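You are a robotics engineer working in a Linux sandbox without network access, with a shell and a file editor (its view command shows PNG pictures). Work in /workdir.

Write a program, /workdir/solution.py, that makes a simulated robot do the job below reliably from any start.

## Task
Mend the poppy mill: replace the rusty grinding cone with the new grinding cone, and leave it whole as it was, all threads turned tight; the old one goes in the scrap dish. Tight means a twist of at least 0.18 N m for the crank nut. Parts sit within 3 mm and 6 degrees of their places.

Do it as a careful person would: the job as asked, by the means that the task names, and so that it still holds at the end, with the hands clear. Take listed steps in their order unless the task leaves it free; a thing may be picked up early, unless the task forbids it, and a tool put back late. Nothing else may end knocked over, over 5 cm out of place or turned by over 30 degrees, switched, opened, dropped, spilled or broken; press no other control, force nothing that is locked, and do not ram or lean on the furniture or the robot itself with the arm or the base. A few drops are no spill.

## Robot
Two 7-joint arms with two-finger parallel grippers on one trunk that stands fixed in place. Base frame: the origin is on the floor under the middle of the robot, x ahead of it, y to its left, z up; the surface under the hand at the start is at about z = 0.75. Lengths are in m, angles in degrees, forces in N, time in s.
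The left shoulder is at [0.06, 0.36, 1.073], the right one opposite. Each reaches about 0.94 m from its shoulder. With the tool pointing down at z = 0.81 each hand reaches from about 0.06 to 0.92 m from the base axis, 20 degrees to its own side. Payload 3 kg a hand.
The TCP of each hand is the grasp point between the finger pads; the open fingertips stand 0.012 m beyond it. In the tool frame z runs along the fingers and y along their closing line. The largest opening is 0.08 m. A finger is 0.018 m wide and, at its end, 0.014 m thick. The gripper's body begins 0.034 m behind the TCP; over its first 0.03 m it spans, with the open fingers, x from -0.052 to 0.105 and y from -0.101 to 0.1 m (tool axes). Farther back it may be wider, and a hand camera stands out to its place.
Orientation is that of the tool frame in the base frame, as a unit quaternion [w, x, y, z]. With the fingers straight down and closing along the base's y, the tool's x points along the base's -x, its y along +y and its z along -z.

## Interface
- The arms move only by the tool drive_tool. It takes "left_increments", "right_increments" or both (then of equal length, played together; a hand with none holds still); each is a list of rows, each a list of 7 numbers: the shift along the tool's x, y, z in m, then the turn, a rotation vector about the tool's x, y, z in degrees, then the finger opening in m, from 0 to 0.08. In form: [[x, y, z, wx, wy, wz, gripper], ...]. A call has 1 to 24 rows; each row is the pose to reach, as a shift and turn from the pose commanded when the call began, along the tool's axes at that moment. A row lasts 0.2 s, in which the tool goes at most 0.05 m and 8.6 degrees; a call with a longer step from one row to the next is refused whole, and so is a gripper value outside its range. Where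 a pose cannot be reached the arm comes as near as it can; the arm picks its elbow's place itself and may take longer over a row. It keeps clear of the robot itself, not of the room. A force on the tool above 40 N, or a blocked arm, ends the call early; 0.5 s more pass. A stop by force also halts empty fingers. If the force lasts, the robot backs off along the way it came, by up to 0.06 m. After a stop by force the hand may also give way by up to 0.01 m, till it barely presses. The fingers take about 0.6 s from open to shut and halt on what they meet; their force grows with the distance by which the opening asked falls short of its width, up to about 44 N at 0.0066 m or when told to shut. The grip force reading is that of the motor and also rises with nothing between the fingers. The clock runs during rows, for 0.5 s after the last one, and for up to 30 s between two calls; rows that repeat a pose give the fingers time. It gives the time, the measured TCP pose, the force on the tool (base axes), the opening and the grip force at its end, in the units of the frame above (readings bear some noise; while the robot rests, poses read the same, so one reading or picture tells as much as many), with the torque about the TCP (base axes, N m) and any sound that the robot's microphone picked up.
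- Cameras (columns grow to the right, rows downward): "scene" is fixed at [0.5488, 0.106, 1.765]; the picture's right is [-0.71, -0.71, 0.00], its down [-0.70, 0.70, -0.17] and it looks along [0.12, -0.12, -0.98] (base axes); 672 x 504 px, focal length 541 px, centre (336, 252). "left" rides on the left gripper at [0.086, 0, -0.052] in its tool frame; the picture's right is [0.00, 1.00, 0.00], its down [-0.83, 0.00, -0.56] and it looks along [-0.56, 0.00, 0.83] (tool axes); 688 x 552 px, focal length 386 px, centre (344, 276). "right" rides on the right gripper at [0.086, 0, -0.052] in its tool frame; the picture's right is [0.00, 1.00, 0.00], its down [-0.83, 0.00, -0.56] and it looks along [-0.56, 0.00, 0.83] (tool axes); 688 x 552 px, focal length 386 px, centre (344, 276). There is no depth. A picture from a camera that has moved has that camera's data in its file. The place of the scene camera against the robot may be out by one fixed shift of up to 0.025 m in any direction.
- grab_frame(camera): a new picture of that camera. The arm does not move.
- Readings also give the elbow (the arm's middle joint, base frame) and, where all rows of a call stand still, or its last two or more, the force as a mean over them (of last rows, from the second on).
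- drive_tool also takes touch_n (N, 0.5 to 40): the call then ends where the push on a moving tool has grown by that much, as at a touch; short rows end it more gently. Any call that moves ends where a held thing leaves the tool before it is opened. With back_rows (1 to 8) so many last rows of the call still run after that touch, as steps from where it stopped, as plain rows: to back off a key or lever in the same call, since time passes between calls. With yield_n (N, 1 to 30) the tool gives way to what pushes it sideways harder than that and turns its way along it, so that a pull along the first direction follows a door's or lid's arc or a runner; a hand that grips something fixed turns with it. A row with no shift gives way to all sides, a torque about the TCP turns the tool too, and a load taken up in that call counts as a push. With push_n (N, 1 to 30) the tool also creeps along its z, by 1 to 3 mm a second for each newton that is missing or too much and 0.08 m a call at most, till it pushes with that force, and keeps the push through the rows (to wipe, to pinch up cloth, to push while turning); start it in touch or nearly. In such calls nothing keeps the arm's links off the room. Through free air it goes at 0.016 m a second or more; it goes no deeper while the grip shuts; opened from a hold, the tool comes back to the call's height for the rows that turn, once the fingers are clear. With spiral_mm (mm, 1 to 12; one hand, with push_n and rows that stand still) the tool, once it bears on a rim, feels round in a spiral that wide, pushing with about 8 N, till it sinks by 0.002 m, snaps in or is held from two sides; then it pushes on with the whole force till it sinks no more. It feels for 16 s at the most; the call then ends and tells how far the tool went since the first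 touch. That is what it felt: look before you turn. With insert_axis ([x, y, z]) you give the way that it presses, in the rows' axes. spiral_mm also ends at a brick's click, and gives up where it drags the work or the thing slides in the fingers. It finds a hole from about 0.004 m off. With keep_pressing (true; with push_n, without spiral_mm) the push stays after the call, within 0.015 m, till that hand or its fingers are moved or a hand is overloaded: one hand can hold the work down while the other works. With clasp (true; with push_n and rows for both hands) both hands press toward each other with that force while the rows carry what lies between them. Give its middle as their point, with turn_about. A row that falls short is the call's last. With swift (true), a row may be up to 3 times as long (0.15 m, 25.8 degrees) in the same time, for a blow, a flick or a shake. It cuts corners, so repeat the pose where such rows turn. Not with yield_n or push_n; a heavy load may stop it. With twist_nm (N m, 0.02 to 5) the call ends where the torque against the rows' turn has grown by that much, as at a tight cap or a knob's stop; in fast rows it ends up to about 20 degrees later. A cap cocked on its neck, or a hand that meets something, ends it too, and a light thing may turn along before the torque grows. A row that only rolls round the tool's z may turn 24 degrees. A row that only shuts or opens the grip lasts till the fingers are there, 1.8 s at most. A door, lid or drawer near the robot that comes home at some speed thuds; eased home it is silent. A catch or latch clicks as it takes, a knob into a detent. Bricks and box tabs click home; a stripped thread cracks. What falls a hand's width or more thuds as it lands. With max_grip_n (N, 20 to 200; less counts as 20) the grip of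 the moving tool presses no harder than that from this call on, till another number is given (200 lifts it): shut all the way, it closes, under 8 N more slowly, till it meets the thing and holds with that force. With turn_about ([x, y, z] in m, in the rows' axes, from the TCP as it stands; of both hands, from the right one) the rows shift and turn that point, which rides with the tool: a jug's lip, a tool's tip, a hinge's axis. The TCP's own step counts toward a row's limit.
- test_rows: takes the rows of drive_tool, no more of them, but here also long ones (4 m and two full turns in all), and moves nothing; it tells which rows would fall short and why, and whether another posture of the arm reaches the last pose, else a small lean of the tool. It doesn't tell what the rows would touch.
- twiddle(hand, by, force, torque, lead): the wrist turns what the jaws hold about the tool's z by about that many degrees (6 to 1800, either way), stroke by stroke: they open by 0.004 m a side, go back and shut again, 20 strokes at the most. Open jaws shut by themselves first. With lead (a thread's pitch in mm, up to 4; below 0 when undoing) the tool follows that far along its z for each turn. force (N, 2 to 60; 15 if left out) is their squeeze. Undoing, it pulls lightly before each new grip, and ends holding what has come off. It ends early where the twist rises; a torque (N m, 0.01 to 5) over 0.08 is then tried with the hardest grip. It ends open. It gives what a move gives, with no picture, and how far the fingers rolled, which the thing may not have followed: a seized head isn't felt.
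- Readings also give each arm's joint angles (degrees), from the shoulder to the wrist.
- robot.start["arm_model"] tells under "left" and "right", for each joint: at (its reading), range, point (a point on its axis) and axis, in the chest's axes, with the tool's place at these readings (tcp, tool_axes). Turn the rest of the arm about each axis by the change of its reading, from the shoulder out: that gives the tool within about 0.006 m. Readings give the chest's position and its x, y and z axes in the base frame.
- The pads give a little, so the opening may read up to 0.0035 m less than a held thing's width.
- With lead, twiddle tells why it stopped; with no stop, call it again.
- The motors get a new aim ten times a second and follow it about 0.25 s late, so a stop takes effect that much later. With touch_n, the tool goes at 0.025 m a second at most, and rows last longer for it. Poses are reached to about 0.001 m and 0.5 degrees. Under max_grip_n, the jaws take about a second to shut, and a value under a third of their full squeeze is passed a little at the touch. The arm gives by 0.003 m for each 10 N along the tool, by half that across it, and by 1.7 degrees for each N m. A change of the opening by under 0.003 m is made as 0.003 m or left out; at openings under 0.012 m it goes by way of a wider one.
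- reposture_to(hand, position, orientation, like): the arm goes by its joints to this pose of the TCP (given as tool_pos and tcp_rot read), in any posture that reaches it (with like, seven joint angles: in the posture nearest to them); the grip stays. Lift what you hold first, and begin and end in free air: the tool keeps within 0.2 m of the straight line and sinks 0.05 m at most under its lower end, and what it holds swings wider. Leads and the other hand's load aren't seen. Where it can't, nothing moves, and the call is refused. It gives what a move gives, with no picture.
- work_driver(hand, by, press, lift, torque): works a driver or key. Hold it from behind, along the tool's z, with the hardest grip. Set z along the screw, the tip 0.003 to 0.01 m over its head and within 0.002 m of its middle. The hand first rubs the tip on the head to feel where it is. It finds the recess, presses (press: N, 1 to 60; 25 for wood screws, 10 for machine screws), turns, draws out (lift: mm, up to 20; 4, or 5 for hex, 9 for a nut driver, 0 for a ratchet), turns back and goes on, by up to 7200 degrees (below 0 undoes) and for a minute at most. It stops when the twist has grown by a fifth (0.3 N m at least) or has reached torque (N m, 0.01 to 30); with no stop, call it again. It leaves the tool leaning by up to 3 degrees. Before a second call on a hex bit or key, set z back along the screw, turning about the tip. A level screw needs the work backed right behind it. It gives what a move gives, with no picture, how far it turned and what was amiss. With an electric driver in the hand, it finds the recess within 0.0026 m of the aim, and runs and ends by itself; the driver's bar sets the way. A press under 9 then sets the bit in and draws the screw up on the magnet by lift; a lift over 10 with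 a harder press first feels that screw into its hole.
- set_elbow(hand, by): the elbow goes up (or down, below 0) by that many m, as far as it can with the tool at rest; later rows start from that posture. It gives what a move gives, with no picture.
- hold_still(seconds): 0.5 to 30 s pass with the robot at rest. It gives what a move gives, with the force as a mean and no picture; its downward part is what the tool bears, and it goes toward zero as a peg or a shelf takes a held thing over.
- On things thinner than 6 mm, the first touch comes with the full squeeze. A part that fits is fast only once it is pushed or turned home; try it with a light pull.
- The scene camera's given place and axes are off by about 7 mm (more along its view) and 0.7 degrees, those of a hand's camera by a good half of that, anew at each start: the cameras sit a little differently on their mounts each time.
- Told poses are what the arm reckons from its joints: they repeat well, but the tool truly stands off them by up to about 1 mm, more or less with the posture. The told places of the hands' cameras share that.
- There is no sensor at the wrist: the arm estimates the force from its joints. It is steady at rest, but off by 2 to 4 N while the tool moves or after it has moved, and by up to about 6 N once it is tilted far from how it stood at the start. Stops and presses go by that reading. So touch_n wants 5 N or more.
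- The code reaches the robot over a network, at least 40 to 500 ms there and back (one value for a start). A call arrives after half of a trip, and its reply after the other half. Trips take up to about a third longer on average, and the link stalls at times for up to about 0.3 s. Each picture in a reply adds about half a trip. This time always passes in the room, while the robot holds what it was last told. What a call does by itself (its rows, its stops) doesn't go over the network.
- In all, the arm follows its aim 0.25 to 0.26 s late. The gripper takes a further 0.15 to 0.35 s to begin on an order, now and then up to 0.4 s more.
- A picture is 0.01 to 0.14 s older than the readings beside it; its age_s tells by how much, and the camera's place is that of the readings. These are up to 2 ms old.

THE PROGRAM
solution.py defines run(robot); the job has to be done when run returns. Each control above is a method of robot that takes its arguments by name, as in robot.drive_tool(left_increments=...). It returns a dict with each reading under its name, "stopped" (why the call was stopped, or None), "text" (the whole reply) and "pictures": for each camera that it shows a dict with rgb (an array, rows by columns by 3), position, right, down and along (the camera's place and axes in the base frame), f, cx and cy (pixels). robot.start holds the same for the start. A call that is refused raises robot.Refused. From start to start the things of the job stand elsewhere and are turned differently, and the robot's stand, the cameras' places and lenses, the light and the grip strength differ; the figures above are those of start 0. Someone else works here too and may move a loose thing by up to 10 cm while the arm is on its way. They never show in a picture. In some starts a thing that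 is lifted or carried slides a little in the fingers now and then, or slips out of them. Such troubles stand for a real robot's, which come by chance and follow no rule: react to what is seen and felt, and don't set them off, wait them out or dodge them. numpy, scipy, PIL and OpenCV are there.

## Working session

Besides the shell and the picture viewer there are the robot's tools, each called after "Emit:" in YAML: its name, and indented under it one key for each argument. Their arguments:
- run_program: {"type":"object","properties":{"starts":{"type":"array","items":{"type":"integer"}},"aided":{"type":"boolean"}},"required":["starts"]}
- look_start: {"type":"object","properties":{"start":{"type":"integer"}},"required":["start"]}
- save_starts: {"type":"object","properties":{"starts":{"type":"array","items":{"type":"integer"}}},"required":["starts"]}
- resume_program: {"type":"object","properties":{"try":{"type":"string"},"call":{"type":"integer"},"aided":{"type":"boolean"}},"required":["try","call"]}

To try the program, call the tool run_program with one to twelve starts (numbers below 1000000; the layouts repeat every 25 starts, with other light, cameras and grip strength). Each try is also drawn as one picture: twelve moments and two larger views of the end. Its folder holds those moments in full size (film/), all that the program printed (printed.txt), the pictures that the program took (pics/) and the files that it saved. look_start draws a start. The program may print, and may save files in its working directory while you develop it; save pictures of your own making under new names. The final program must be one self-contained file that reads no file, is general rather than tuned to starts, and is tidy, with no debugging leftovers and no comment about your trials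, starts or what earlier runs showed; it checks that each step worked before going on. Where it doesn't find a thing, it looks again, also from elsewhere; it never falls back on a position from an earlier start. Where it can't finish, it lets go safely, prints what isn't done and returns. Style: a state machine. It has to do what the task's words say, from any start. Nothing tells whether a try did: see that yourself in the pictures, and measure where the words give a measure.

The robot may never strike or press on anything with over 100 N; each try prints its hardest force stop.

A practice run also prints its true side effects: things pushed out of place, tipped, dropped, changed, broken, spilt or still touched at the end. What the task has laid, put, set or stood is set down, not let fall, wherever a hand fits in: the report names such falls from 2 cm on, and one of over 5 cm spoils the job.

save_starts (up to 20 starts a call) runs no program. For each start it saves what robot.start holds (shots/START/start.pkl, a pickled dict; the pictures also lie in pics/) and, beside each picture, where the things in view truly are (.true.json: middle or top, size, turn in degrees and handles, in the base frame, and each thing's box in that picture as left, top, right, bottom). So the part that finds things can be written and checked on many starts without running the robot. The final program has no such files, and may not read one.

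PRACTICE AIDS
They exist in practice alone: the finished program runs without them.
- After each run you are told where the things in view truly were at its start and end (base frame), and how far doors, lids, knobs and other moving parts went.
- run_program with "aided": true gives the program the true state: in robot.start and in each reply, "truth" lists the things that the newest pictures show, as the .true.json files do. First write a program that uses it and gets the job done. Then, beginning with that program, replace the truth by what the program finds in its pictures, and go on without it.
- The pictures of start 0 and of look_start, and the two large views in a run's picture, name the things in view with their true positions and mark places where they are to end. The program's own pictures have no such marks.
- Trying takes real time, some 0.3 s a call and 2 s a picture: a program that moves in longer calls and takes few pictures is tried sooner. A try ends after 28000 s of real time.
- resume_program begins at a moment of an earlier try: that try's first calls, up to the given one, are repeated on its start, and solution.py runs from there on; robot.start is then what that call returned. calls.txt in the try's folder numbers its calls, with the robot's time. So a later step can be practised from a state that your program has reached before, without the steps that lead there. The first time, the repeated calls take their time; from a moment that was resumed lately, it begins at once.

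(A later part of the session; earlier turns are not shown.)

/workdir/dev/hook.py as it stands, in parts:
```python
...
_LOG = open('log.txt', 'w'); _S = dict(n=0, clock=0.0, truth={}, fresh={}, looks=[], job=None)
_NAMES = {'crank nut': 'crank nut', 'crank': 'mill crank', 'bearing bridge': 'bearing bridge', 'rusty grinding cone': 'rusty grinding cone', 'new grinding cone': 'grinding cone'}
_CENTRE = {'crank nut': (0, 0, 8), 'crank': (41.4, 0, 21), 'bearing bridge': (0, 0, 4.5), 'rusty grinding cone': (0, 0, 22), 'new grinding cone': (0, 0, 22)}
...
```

```bash
cd /workdir/runs; sed -n '/STATE pick new/,/STATE screw/p' 011_start18/log.txt | cut -c1-215 | grep -vE "^\[[0-9]+ [0-9]+\]    [lr] [^{]*q7 [-0-9.]+ +$" | sed 's/stopped in row/STOP/; s/(left hand): the force.*//; s/grinding //; s/bearing //' | head -120
```

```text
[96 184] STATE pick new cone
[100 189]   recognise new cone q0.48 [ 606.3 -163.3  749.7] y-0.0 t0.1 ERR [-8.6 -4.3 -7.3] true [ 615. -159.  779.] y-24.0 t27 col[57.7 43.7 29.9] (0.1s)
[100 189] MISHAP The new cone isn't where it was expected.
[100 189] STATE search new cone
[100 189] STATE search_at new cone [ 0.6 -0.2  0.8]
[104 195]   spot new cone askew=False q0.69 [ 623.5 -142.9  779.1] y-111.1 t103.3 | q0.68 [ 628.  -143.9  780.9] y-121.2 t103.3 | q0.64 [ 602.2 -161.   770.7] y28.1 t88.8 ERR [ 0.8 -3.9 -4.9] true [ 615. -1
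[104 195]   spot new cone askew=True q0.90 [ 625.5 -154.6  762. ] y-167.1 t28.6 | q0.82 [ 619.8 -164.2  752.4] y155.1 t19.3 | q0.81 [ 626.8 -164.8  756.9] y166.7 t30.0 ERR [0.1 3.2 2.3] true [ 615. -159.  7
[104 195] STATE pick new cone
[106 210]   recognise new cone q0.89 [ 625.2 -158.3  759.9] y-167.7 t28.0 ERR [-0.2  0.4  0.3] true [ 615. -159.  779.] y-24.0 t27 col[39.8 34.  27.7] (0.1s)
[108 213]    l 9r [-0.  0. 35.] [0. 0. 0.] g38 {'touch_n': 10} -> [ 607.6 -158.5  794. ] f[-2.3 -1.6  0.9] tz0.08 gap37.4 gf0.1 q7 4.6  
[109 214] STATE lift new cone
[111 216]   measure_hold new cone q0.88 was [-0.1 -0.4 38.5] now [-0.3 -0.2 38.5] t0.5 [ 624.8 -158.8  780.8] y-167.7 t27.5 ERR [-0.4 -0.   0.3] true [ 615. -159.  800.] y-23.0 t27 (0.2s)
[111 216] STATE fit new cone
[115 220]   measure_hold new cone q0.88 was [-0.3 -0.2 38.5] now [-0.2 -0.3 38.5] t0.7 [762.6  21.6 910.1] y-149.5 t0.3 ERR [-0.4 -0.3  0.1] true [763.  22. 932.] y-2.0 t1 (0.2s)
[117 224]    l 21r [ 0.3 -0.6 61.4] [ 0. -0.  0.] g0 {'touch_n': 7} -> [762.7  21.8 940.7] f[-0.1 -0.3  0.7] tz0.1 gap17.4 gf29.4 q7 -28.1 STOP 6 
[118 225]    l 21r [ 0.4 -0.6 62.4] [ 0. -0.  0.] g0 {'touch_n': 7} -> [762.7  21.8 940.7] f[ 0.5 -0.5  0.5] tz0.07 gap17.4 gf28.8 q7 -28.1 STOP 3 
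[118 225] MISHAP The new cone met something on its way to its seat.
[121 227]   measure_hold new cone q0.88 was [-0.2 -0.3 38.5] now [ 0.1 -0.4 38.4] t0.9 [762.4  21.7 910.2] y-149.5 t0.2 ERR [-0.6 -0.3  0.2] true [763.  22. 932.] y-2.0 t0 (0.2s)
[123 230]    l 21r [ 0.7 -0.7 61.4] [-0. -0.  0.] g0 {'touch_n': 7} -> [762.9  22.1 940.8] f[-0.7 -0.4  0. ] tz0.02 gap17.4 gf28.8 q7 -28.1 STOP 6 
[124 231]    l 21r [ 0.7 -0.7 62.5] [-0. -0.  0.] g0 {'touch_n': 7} -> [762.8  22.  940.8] f[-0.4 -0.7  0. ] tz0.03 gap17.4 gf29.1 q7 -28.1 STOP 3 
[124 231] MISHAP The new cone met something on its way to its seat.
[127 233]   measure_hold new cone q0.86 was [ 0.1 -0.4 38.4] now [ 0.2 -0.4 38.4] t1.1 [762.6  21.8 909.9] y-149.5 t0.3 ERR [-0.2 -0.2  0.9] true [763.  22. 931.] y-2.0 t0 (0.2s)
[129 236]    l 21r [ 0.8 -0.8 61.4] [ 0. -0.  0.] g0 {'touch_n': 7} -> [762.5  21.9 940.7] f[ 0.  -1.2 -0.1] tz0.13 gap17.4 gf29.2 q7 -28.1 STOP 6 
[130 237]    l 21r [ 0.8 -0.8 62.2] [ 0. -0.  0.] g0 {'touch_n': 7} -> [762.5  21.8 940.7] f[-0.2 -1.3  0.6] tz0.11 gap17.4 gf29.0 q7 -28.0 STOP 3 
[130 237] MISHAP The new cone met something on its way to its seat.
[133 239]   measure_hold new cone q0.87 was [ 0.2 -0.4 38.4] now [ 0.4 -0.4 38.4] t1.3 [762.2  22.  910. ] y-149.5 t0.1 ERR [ 0.3 -0.   1. ] true [762.  22. 931.] y-2.0 t0 (0.3s)
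[135 242]    l 21r [ 1.2 -0.8 61.4] [ 0. -0.  0.] g0 {'touch_n': 7} -> [763.1  21.3 940.6] f[-0.5 -0.7  1.2] tz-0.04 gap17.4 gf28.5 q7 -28.0 STOP 5 
[136 243]    l 21r [ 1.2 -0.8 62.2] [ 0. -0.  0.] g0 {'touch_n': 7} -> [762.6  21.3 940.5] f[-1.1 -0.6  0.2] tz-0.04 gap17.4 gf29.2 q7 -28.0 STOP 3 
[136 243] MISHAP The new cone met something on its way to its seat.
[139 245]   measure_hold new cone q0.84 was [ 0.4 -0.4 38.4] now [ 0.6 -0.5 38.4] t1.7 [762.5  21.3 910.6] y-149.5 t0.3 ERR [-0.4  0.2  0.6] true [763.  21. 932.] y-2.0 t0 (0.3s)
[141 249]    l 21r [ 1.5 -0.9 61.4] [ 0. -0.  0.] g0 {'touch_n': 7} -> [762.3  22.7 927.8] f[ 0.8 -0.3 -0.5] tz0.07 gap17.4 gf29.0 q7 -28.0 STOP 10 
[142 250]    l 20r [ 1.5 -0.9 59. ] [ 0. -0.  0.] g0 {'touch_n': 7} -> [762.2  22.7 927.7] f[ 0.6 -0.3  0.1] tz0.06 gap17.4 gf29.3 q7 -28.0 STOP 3 
[142 250] MISHAP The new cone met something on its way to its seat.
[143 251] STATE park new cone
[147 257]   measure_hold new cone q0.89 was [ 0.6 -0.5 38.4] now [ 0.7 -0.4 38.4] t1.8 [572.4 202.3 775.7] y-149.5 t0.2 ERR [-0.6  0.3  0.7] true [573. 202. 797.] y-1.0 t0 (0.3s)
[149 261]    l 7r [ 0.4 -0.2 12. ] [ 0. -0.  0.] g0 {'touch_n': 6} -> [572.7 202.  788.7] f[ 0.2 -0.5 -0.4] tz0.15 gap17.4 gf29.2 q7 -34.4 STOP 7 
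[150 262]    l 3r [ 0.1 -0.1  4.5] [ 0. -0.  0.] g0 {'touch_n': 6} -> [572.7 202.  788.7] f[ 0.3 -0.6  0.1] tz0.14 gap17.4 gf28.3 q7 -34.4 STOP 3 
[153 264]   recognise new cone q0.88 [573.2 201.8 750.3] y-149.5 t0.1 ERR [ 0.1 -0.3  0.3] true [573. 202. 772.] y-1.0 t0 col[66.  60.9 48.3] (0.2s)
[153 264] STATE pick new cone
[155 267]   recognise new cone q0.88 [572.9 202.  750.6] y-149.5 t0.4 ERR [-0.1 -0.1  0.6] true [573. 202. 772.] y-1.0 t0 col[66.8 61.1 47.8] (0.1s)
[157 270]    l 9r [ 0. -0. 35.] [ 0. -0.  0.] g38 {'touch_n': 10} -> [572.9 202.  789.8] f[-0.1 -0.9 -0.5] tz0.15 gap38.4 gf0.1 q7 -36.6  
[158 271] STATE lift new cone
[160 273]   measure_hold new cone q0.85 was [-0.3 -0.1 38.8] now [-0.2  0.  39.3] t0.1 [573.3 202.3 770.7] y-149.4 t0.5 ERR [-0.6  0.2  0.7] true [574. 202. 792.] y-1.0 t0 (0.3s)
[160 273] STATE fit new cone
[164 277]   measure_hold new cone q0.86 was [-0.2  0.  39.3] now [-0.3 -0.1 39.3] t0.2 [762.2  21.4 910.2] y-159.5 t0.1 ERR [ 0.2 -0.5  0.2] true [762.  22. 932.] y-11.0 t1 (0.2s)
[166 281]    l 21r [ 0.1 -0.1 62.2] [ 0. -0.  0.] g0 {'touch_n': 7} -> [762.7  22.2 927.6] f[ 1.7 -1.1 -1. ] tz0.12 gap16.5 gf29.0 q7 -40.5 STOP 10 
[167 286]    l 20r [ 0.1 -0.1 58.5] [ 0. -0.  0.] g0 {'touch_n': 7} -> [762.6  22.9 869.2] f[ 1.9  1.4 -1. ] tz0.01 gap16.5 gf28.6 q7 -40.2  
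[170 289]   recognise_on_spindle new cone q0.83 [762.5  21.6 820.3] y-89.7 t0.5 ERR [-0.3 -1.4 -1.7] true [763.  23. 844.] y-2.0 t0 col[41.  42.1 41.3] (0.1s)
[170 289] STATE pick bridge
[174 293]   recognise bridge q0.98 [532.8 -18.4 750.4] y-44.8 t0.3 ERR [-0.2 -0.4  0.9] true [533. -18. 754.] y-45.0 t0 col[60.1 37.5  7.1] (0.2s)
[176 297]    l 9r [ 0. -0. 35.] [ 0. -0.  0.] g42 {'touch_n': 10} -> [532.6 -18.1 764.1] f[-0.6 -0.7  0. ] tz-0.01 gap42.6 gf0.0 q7 1.7  
[177 298] STATE lift bridge
[179 300]   measure_hold bridge q0.98 was [-0.3 -0.1 13.7] now [-0.8  0.  13.8] t0.1 [532.9 -18.4 769.9] y-44.8 t0.2 ERR [-0.1 -0.4  0.4] true [533. -18. 774.] y-45.0 t0 (0.2s)
[179 300] STATE fit bridge
[183 304]   measure_hold bridge q0.98 was [-0.8  0.  13.8] now [-0.8  0.  13.8] t0.2 [762.6  21.9 911.1] y-89.7 t0.3 ERR [ 0.6 -0.1  0.6] true [762.  22. 915.] y-90.0 t0 (0.2s)
[185 308]    l 15r [-0.1 -0.  44.5] [ 0. -0.  0.] g0 {'touch_n': 7} -> [762.6  23.  902.9] f[ 0.  -1.3 -0.4] tz0.14 gap21.8 gf28.3 q7 -58.8 STOP 10 
[186 309]    l 9r [-0.1 -0.  24.7] [ 0. -0.  0.] g0 {'touch_n': 7} -> [762.6  23.  902.9] f[ 0.  -1.2 -0.2] tz0.13 gap21.8 gf29.3 q7 -58.8 STOP 3 
[186 309] MISHAP The bridge met something on its way to its seat.
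[189 311]   measure_hold bridge q0.99 was [-0.8  0.  13.8] now [-0.9  0.  13.7] t0.2 [762.5  22.3 910.2] y-89.7 t0.3 ERR [0.5 0.3 0.7] true [762.  22. 914.] y-90.0 t0 (0.2s)
[191 315]    l 15r [-0.2 -0.1 44.5] [ 0. -0.  0.] g0 {'touch_n': 7} -> [762.5  22.8 903. ] f[ 1.6 -0.2 -0.4] tz-0.12 gap21.8 gf29.2 q7 -58.9 STOP 10 
[192 316]    l 8r [-0.1 -0.  23.9] [ 0. -0.  0.] g0 {'touch_n': 7} -> [762.5  22.9 903. ] f[ 1.5 -0.3 -0.5] tz-0.16 gap21.8 gf28.7 q7 -58.9 STOP 3 
[192 316] MISHAP The bridge met something on its way to its seat.
[195 318]   measure_hold bridge q0.98 was [-0.9  0.  13.7] now [-0.8 -0.  13.7] t0.3 [762.6  21.9 910.2] y-89.7 t0.4 ERR [-0.4 -0.1  0.7] true [763.  22. 914.] y-90.0 t0 (0.2s)
[197 322]    l 15r [-0.2 -0.1 44.5] [ 0. -0.  0.] g0 {'touch_n': 7} -> [762.8  22.8 902.6] f[ 0.6 -0.4  0.4] tz-0.08 gap21.8 gf28.5 q7 -58.9 STOP 10 
[198 324]    l 8r [-0.1 -0.  23.5] [ 0. -0.  0.] g0 {'touch_n': 7} -> [762.7  22.8 902.6] f[ 0.8 -0.4  0.6] tz-0.09 gap21.8 gf28.6 q7 -58.9 STOP 3 
[198 324] MISHAP The bridge met something on its way to its seat.
[201 326]   measure_hold bridge q0.97 was [-0.8 -0.  13.7] now [-0.8 -0.  13.6] t0.3 [762.7  22.4 910.2] y-89.7 t0.4 ERR [-0.3 -0.5  0.7] true [763.  23. 914.] y-90.0 t0 (0.2s)
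[203 329]    l 15r [-0.2 -0.1 44.5] [ 0. -0.  0.] g0 {'touch_n': 7} -> [763.4  21.8 915.6] f[-0.1 -0.7 -0.4] tz-0.05 gap21.8 gf29.1 q7 -58.7 STOP 6 
[204 330]    l 13r [-0.2 -0.1 36.6] [ 0. -0.  0.] g0 {'touch_n': 7} -> [763.2  21.8 915.6] f[-0.2 -1.8 -0.1] tz-0.04 gap21.8 gf28.7 q7 -58.7 STOP 3 
[204 330] MISHAP The bridge met something on its way to its seat.
[207 332]   measure_hold bridge q0.98 was [-0.8 -0.  13.6] now [-0.8 -0.  13.6] t0.4 [762.3  22.  910.2] y-89.7 t0.2 ERR [0.3 0.  0.7] true [762.  22. 914.] y-90.0 t0 (0.2s)
[209 335]    l 15r [-0.3 -0.1 44.5] [ 0. -0.  0.] g0 {'touch_n': 7} -> [763.4  22.8 902.7] f[-0.4  0.   1.1] tz0.06 gap21.8 gf29.2 q7 -58.7 STOP 9 
[210 336]    l 8r [-0.2 -0.1 23.8] [ 0. -0.  0.] g0 {'touch_n': 7} -> [763.2  22.8 902.7] f[-0.6 -0.2  0.5] tz0.02 gap21.8 gf29.6 q7 -58.7 STOP 3 
[210 336] MISHAP The bridge met something on its way to its seat.
[211 338] STATE park bridge
[215 342]   measure_hold bridge q0.98 was [-0.8 -0.  13.6] now [-0.9 -0.  13.7] t0.3 [532.1 -18.6 774.7] y-44.6 t0.2 ERR [ 0.1 -0.6  0.2] true [532. -18. 779.] y-45.0 t0 (0.2s)
[217 346]    l 7r [-0.1 -0.  12. ] [0. 0. 0.] g0 {'touch_n': 6} -> [532.  -18.3 763.9] f[-0.9 -0.8  0. ] tz0.08 gap21.8 gf29.2 q7 2.6 STOP 7 
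[218 347]    l 3r [-0.  -0.   4.2] [0. 0. 0.] g0 {'touch_n': 6} -> [531.4 -18.  763.6] f[-0.9 -0.3 -0.1] tz0.05 gap21.8 gf29.2 q7 2.6 STOP 3 
[221 350]   recognise bridge q0.98 [531.6 -18.5 750.3] y-44.6 t0.3 ERR [-0.4 -0.5  0.8] true [532. -18. 754.] y-45.0 t0 col[60.6 37.9  7.4] (0.2s)
[221 350] STATE pick bridge
[223 351]   recognise bridge q0.99 [531.5 -18.5 750.4] y-44.6 t0.3 ERR [-0.4 -0.5  0.9] true [532. -18. 754.] y-45.0 t0 col[59.7 37.7  7.4] (0.2s)
[225 355]    l 9r [ 0.  0. 35.] [0. 0. 0.] g42 {'touch_n': 10} -> [530.9 -18.8 763.4] f[-1.3 -0.4 -0.2] tz0.04 gap41.8 gf0.1 q7 2.7  
[226 357] STATE lift bridge
[228 358]   measure_hold bridge q0.96 was [-0.4  0.6 13.1] now [-0.7  0.  13.3] t0.2 [532.1 -18.8 770.5] y-44.7 t0.2 ERR [ 0.1 -0.8  1. ] true [532. -18. 774.] y-45.0 t0 (0.2s)
[228 358] STATE fit bridge
[232 362]   measure_hold bridge q0.96 was [-0.7  0.  13.3] now [-0.7 -0.  13.3] t0.2 [762.5  21.5 911.1] y-89.6 t0.1 ERR [ 0.5 -0.5  0.6] true [762.  22. 915.] y-90.0 t0 (0.2s)
[234 366]    l 15r [-0.1 -0.2 44.5] [ 0. -0.  0.] g0 {'touch_n': 7} -> [763.1  22.8 902.4] f[ 0.1 -1.2 -0.4] tz0.01 gap21.8 gf29.0 q7 -58.4 STOP 10 
[235 368]    l 9r [-0.1 -0.1 24.7] [ 0. -0.  0.] g0 {'touch_n': 7} -> [763.2  22.7 902.4] f[ 0.2 -0.5 -0.4] tz0.01 gap21.8 gf28.8 q7 -58.4 STOP 4 
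[235 368] MISHAP The bridge met something on its way to its seat.
[238 370]   measure_hold bridge q0.96 was [-0.7 -0.  13.3] now [-0.8 -0.  13.3] t0.3 [762.5  21.8 909.8] y-89.6 t0.1 ERR [-0.6 -0.2  0.3] true [763.  22. 914.] y-90.0 t0 (0.2s)
[240 374]    l 15r [-0.2 -0.2 44.5] [ 0. -0.  0.] g0 {'touch_n': 7} -> [762.8  22.5 902.4] f[ 0.1 -0.4  0.4] tz0.01 gap21.8 gf29.3 q7 -58.4 STOP 10 
[241 375]    l 8r [-0.1 -0.1 23.4] [ 0. -0.  0.] g0 {'touch_n': 7} -> [762.8  22.5 902.4] f[-0.2 -0.5  0.7] tz0.03 gap21.8 gf29.1 q7 -58.4 STOP 3 
[241 375] MISHAP The bridge met something on its way to its seat.
[244 377]   measure_hold bridge q0.98 was [-0.8 -0.  13.3] now [-0.7 -0.  13.3] t0.4 [762.1  21.4 910.6] y-89.6 t0.1 ERR [ 0.1 -0.6  0.1] true [762.  22. 915.] y-90.0 t0 (0.2s)
[246 382]    l 15r [-0.2 -0.2 44.5] [ 0. -0.  0.] g0 {'touch_n': 7} -> [763.2  23.2 880.3] f[-0.4  1.1  3.2] tz0.1 gap21.8 gf29.0 q7 -58.1  
[249 385]   recognise_on_spindle bridge q0.91 [762.7  21.7 866. ] y-89.5 t0.4 ERR [-0.3 -1.3 -0.5] true [763.  23. 871.] y-89.0 t0 col[52.1 32.5  7.1] (0.1s)
[249 385] STATE pick crank
[253 391]   recognise crank q0.93 [491.3 121.5 750.3] y0.5 t0.2 ERR [-0.3 -0.1  0.2] true [533. 122. 771.] y0.0 t0 col[69.7 63.3 52.2] (0.3s)
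[255 394]    l 9r [ 0.  0. 35.] [ 0.  0. -0.] g42 {'touch_n': 10} -> [491.6 122.  763.8] f[-1.1 -1.6 -0.6] tz0.06 gap41.8 gf0.0 q7 34.7  
[256 396] STATE lift crank
[258 397]   measure_hold crank q0.87 was [ 0.2 -0.5 13.4] now [ 0.2 -0.  13.4] t0.3 [490.7 121.4 770.7] y0.5 t0.4 ERR [-0.7 -0.3  0.4] true [533. 122. 791.] y0.0 t0 (0.3s)
[258 397] STATE fit crank
[262 402]   measure_hold crank q0.83 was [ 0.2 -0.  13.4] now [ 0.1 -0.1 13.5] t0.3 [762.2  21.5 910.7] y-89.6 t0.2 ERR [0.4 0.1 0.7] true [762. -20. 931.] y-90.0 t0 (0.3s)
[264 405]    l 12r [ 0.1 -0.2 35.5] [ 0. -0.  0.] g0 {'touch_n': 7} -> [763.3  21.9 915.3] f[-0.8  0.1 -0.9] tz0.0 gap21.6 gf29.3 q7 -58.3 STOP 6 
[265 408]    l 10r [ 0.1 -0.1 28. ] [ 0. -0.  0.] g0 {'touch_n': 7} -> [762.8  22.6 902.2] f[ 0.5  0.3 -1.1] tz-0.03 gap21.6 gf28.6 q7 -58.2 STOP 8 
[266 409]    l 5r [ 0.1 -0.1 14.9] [ 0. -0.  0.] g0 {'touch_n': 7} -> [762.8  22.3 889.8] f[0.  1.6 2.6] tz-0.07 gap21.6 gf29.2 q7 -58.2  
[269 412]   recognise_on_spindle crank q0.92 [762.5  21.6 875.5] y-89.6 t0.8 ERR [ 0.1 -0.7 -0.3] true [763. -19. 897.] y-90.0 t0 col[46.9 39.4 28.2] (0.3s)
[269 412] STATE pick crank nut
[272 417]   recognise crank nut q0.96 [573.5  41.9 750.4] y165.2 t0.2 ERR [ 0.5 -0.1  0.4] true [573.  42. 758.] y17.0 t0 col[10.2  9.3  7.7] (0.1s)
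[274 420]    l 9r [ 0. -0. 35.] [ 0. -0.  0.] g47 {'touch_n': 10} -> [573.5  41.4 764.1] f[-0.3 -1.3 -0.6] tz0.14 gap47.7 gf0.1 q7 -32.2  
[275 422] STATE lift crank nut
[277 423]   measure_hold crank nut q0.81 was [ 0.4  0.3 13.5] now [ 0.9  0.1 13.7] t0.3 [573.5  42.8 771. ] y165.2 t0.4 ERR [ 0.5 -0.3  1. ] true [573.  43. 778.] y17.0 t0 (0.2s)
[277 423] STATE fit crank nut
[281 428]   measure_hold crank nut q0.78 was [ 0.9  0.1 13.7] now [ 1.   0.1 13.7] t0.4 [761.5  22.  910.9] y170.2 t0.0 ERR [-0.5 -0.   0.9] true [762.  22. 918.] y22.0 t1 (0.2s)
[283 432]    l 5r [ 0.1  0.  13.5] [ 0. -0.  0.] g0 {'touch_n': 7} -> [763.7  20.9 916.2] f[-0.1 -0.6  0.6] tz0.18 gap27.4 gf28.5 q7 -39.6 STOP 5 
[284 433]    l 3r [0.  0.  6.9] [ 0. -0.  0.] g0 {'touch_n': 7} -> [763.8  20.8 916.2] f[ 0.1 -0.2  0. ] tz0.18 gap27.4 gf28.8 q7 -39.6 STOP 3 
[284 433] MISHAP The crank nut met something on its way to its seat.
[287 435]   measure_hold crank nut q0.79 was [ 1.   0.1 13.7] now [ 1.   0.1 13.7] t0.6 [762.   21.6 909.9] y170.2 t0.1 ERR [0.  0.6 0.9] true [762.  21. 917.] y22.0 t0 (0.2s)
[289 438]    l 5r [ 0.1  0.1 13.5] [ 0. -0.  0.] g0 {'touch_n': 7} -> [763.3  22.5 911.6] f[-0.3 -0.8  0.4] tz0.1 gap27.4 gf29.6 q7 -40.1 STOP 5 
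[292 440]   recognise_on_spindle crank nut q0.73 [762.6  21.5 897.1] y-89.7 t0.5 ERR [-0.4 -1.5 -0.9] true [763.  23. 906.] y22.0 t0 col[10.9  9.4  7.5] (0.1s)
```

```bash
cd /workdir; ls; ls dev dev/src runs; wc -l dev/src/*; cat dev/build.sh; cat dev/hook.py
```

```text
__pycache__
dev
pics
runs
shots
solution.py
start0
dev:
a.py
ba.py
ba1.pkl
ba2.pkl
ba2.py
ba3.pkl
ba3.py
ba4.pkl
ba4.py
ba5.pkl
ba5.py
ba6.pkl
ba6.py
build.sh
c.png
cal.py
e1.py
e2.py
e3.py
e4.py
e5.py
e6.py
e7.py
hook.py
lib0.py
m1.png
m2.png
mock.py
mont.py
old
ov.py
prod.py
scan.py
src
t1.py
t2.py
t3.py
t4.py
t5.py
t6.py
t7.py

dev/src:
00_head.py
10_geom.py
20_shape.py
30_view.py
40_find.py
50_arm.py
60_plan.py
65_recognise.py
68_search.py
70_job.py

runs:
003_start0
004_start0
005_start0
006_start0
007_start0
008_start0
009_start1
009_start10
009_start19
009_start2
009_start20
009_start3
009_start4
009_start5
009_start6
009_start7
009_start8
009_start9
010_start0
010_start1
010_start18
010_start19
010_start21
010_start8
011_start0
011_start1
011_start18
011_start8
   15 dev/src/00_head.py
   98 dev/src/10_geom.py
  182 dev/src/20_shape.py
  202 dev/src/30_view.py
   89 dev/src/40_find.py
  167 dev/src/50_arm.py
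  214 dev/src/60_plan.py
   66 dev/src/65_recognise.py
   78 dev/src/68_search.py
  457 dev/src/70_job.py
 1568 total
#!/bin/bash
cd /workdir/dev
cat src/*.py > /workdir/solution.py
for f in "$@"; do cat $f >> /workdir/solution.py; done
python -m py_compile /workdir/solution.py && wc -l /workdir/solution.py


# ================================================================ DEV HOOK
import pickle as _pk, time as _tm, traceback as _tb
np.set_printoptions(precision=1, suppress=True, linewidth=250)
_LOG = open('log.txt', 'w'); _S = dict(n=0, clock=0.0, truth={}, fresh={}, looks=[], job=None)
_NAMES = {'crank nut': 'crank nut', 'crank': 'mill crank', 'bearing bridge': 'bearing bridge', 'rusty grinding cone': 'rusty grinding cone', 'new grinding cone': 'grinding cone'}
_CENTRE = {'crank nut': (0, 0, 8), 'crank': (41.4, 0, 21), 'bearing bridge': (0, 0, 4.5), 'rusty grinding cone': (0, 0, 22), 'new grinding cone': (0, 0, 22)}
def _log(*a): print(f"[{_S['n']} {_S['clock']:.0f}]", *a, file=_LOG, flush=True)
def _p(pose): return 'None' if pose is None else f"{pose.p*1e3} y{pose.yaw:.1f} t{pose.tilt:.1f}"
def _err(part, pose):
    t = _S['fresh'].get(_NAMES[part.name])
    if t is None: return 'no truth'
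    s = f"true {np.array(t['centre'])*1e3} y{t['yaw']} t{t['tilt']}"
    return s if pose is None else f"ERR {(pose(vec(*_CENTRE[part.name])*MM)-t['centre'])*1e3} " + s
class _Robot:
    def __init__(s, r): s._r = r; s.start = r.start; s.Refused = r.Refused; s._see(r.start)
    def _see(s, o):
        if o.get('truth') and o.get('pictures'):
            _S['fresh'] = {t['name']: t for t in o['truth']}; _S['truth'].update(_S['fresh'])
    def __getattr__(s, name):
        def call(**kw):
            try: o = getattr(s._r, name)(**kw)
            except s.Refused as e:
                _S['n'] += 1; _log('REFUSED', name, str(e)[:300]); raise
            _S['n'] += 1; _S['clock'] = o.get('clock', _S['clock']); s._see(o); _S['last'] = o
            if name == 'grab_frame':
                pic = {k: v for k, v in o['pictures'][kw['camera']].items() if k != 'rgb'}; job = _S['job']; b = job.bench
                _S['looks'].append(dict(n=_S['n'], cam=kw['camera'], pic=pic, truth=o.get('truth'), gaps={a.side: a.gap for a in job.arms}, mounts={a.side: (a.mount.p, a.mount.R) for a in job.arms}, state=_S.get('state'),
                    part=job.part and job.part.name, poses={k: (v.p, v.R) for k, v in [('mill', b.mill), ('board', b.board), ('dish', b.dish), ('scene', job.scene_camera), ('hold', job.arm.hold)] + [(a.side, a.eye) for a in job.arms] + [(p.name, p.pose) for p in b.parts] if v}))
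            if name == 'drive_tool':
                h = 'left' if 'left_increments' in kw else 'right'; rows = kw[h + '_increments']
                extra = [l[:130] for l in o['text'].split('\n') if not l.startswith(('left_', 'right_', 'chest', 'clock', 'stopped', 'stops so')) and 'joints allow' not in l]
                _log(f"   {h[0]} {len(rows)}r {np.array(rows[-1][:3])*1e3} {np.array(rows[-1][3:6])} g{rows[-1][6]*1e3:.0f} { {k: v for k, v in kw.items() if 'incr' not in k} or ''} -> {np.array(o[h+'_tool_pos'])*1e3} f{np.array(o[h+'_contact_force'])} tz{o[h+'_wrist_torque'][2]} gap{o[h+'_finger_gap']*1e3:.1f} gf{o[h+'_grasp_force']} q7 {o[h+'_joint angles'][-1]}", (o['stopped'] or '')[:110], extra or '')
            return o
        return call
def _wrap_state(name):
    f = getattr(Job, name)
    def g(self, *a, **k):
        _S['state'] = name; _log('STATE', name, self.part and self.part.name, *[x for x in a if isinstance(x, np.ndarray)]); return f(self, *a, **k)
    setattr(Job, name, g)
for _n in 'survey measure take_stock unscrew screw tighten pick lift park scrap fit after_slip back_off search search_at seek_dish inspect give_up'.split():
    if hasattr(Job, _n): _wrap_state(_n)
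def _spy(name, show):
    f = globals()[name]
    def g(*a, **k):
        t = _tm.process_time(); r = f(*a, **k); _log(' ', name, show(r, *a), f'({_tm.process_time()-t:.1f}s)'); return r
    globals()[name] = g
def _col(part, v, pose): 
    c = v.colour(pose(Shape().circle(7, part.middle[2] / MM, 12).points)); return None if c is None else (c + 4) / np.percentile(v.rgb[::4, ::4], 95) * 100
_spy('recognise', lambda r, b, part, views, *a: f"{part.name} q{r[0]:.2f} {_p(r[1])} {_err(part, r[1])} col{_col(part, views[-1], r[1])}")
_spy('recognise_on_spindle', lambda r, b, part, views: f"{part.name} q{r[0]:.2f} {_p(r[1])} {_err(part, r[1])} col{_col(part, views[-1], r[1])}")
_spy('measure_hold', lambda r, v, part, hold: f"{part.name} q{r[0]:.2f} was {hold.p*1e3} now {r[1].p*1e3} t{(FLIP@r[1]).tilt:.1f} {_p(v.tool@r[1])} {_err(part, v.tool@r[1])}")
_spy('spot', lambda r, b, part, v, place, rad, askew: f"{part.name} askew={askew} " + ' | '.join(f"q{q:.2f} {_p(p)}" for q, p in r[:3]) + ' ' + _err(part, r[0][1] if r else None))
_spy('measure_mill', lambda r, views, eye, mill: f"{_p(r[1])} was {_p(mill)} eye moved {(r[0].p-eye.p)*1e3} true {_S['truth'].get('poppy mill', {}).get('centre')}")
_spy('fit_mill', lambda r, *a: f"q{r[1]:.2f} {_p(r[0])}")
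_spy('find_board', lambda r, *a: _p(r))
_spy('fit_dish', lambda r, *a: f"q{r[1]:.2f} {_p(r[0])} true {_S['fresh'].get('scrap dish', {}).get('centre')}")
_spy('changes', lambda r, *a: str([p * 1e3 for p in r]))
_mishap = Job.mishap
def _mis(self, what): _log('MISHAP', what); return _mishap(self, what)
Job.mishap = _mis
_drive = Arm.drive
def _drv(self, rows, **k):
    r = _drive(self, rows, **k)
    if _S.get('state') == 'tighten':
        msg = f"lag {wrap((self.pose @ FLIP).yaw - (self.aim @ FLIP).yaw):.2f} twist {self.twist}"
        if _S['truth'] and len(rows) == 1:
            self.robot.grab_frame(camera=self.side); msg += f" nut {_S['fresh'].get('crank nut')and(_S['fresh']['crank nut']['yaw'],_S['fresh']['crank nut']['centre'][2])}"
        _log('   TW', msg)
    return r
Arm.drive = _drv
def run(robot):
    r = _Robot(robot)
    try:
        _S['job'] = job = Job(r); job.run()
        for p in job.bench.parts: _log('END', p.name, _p(p.pose))
    except Exception:
        _log(_tb.format_exc()); print('CRASH', _tb.format_exc()[-120:])
    finally:
        _pk.dump(_S['looks'], open('looks.pkl', 'wb')); print(f"calls {_S['n']} clock {_S['clock']:.0f}")
```

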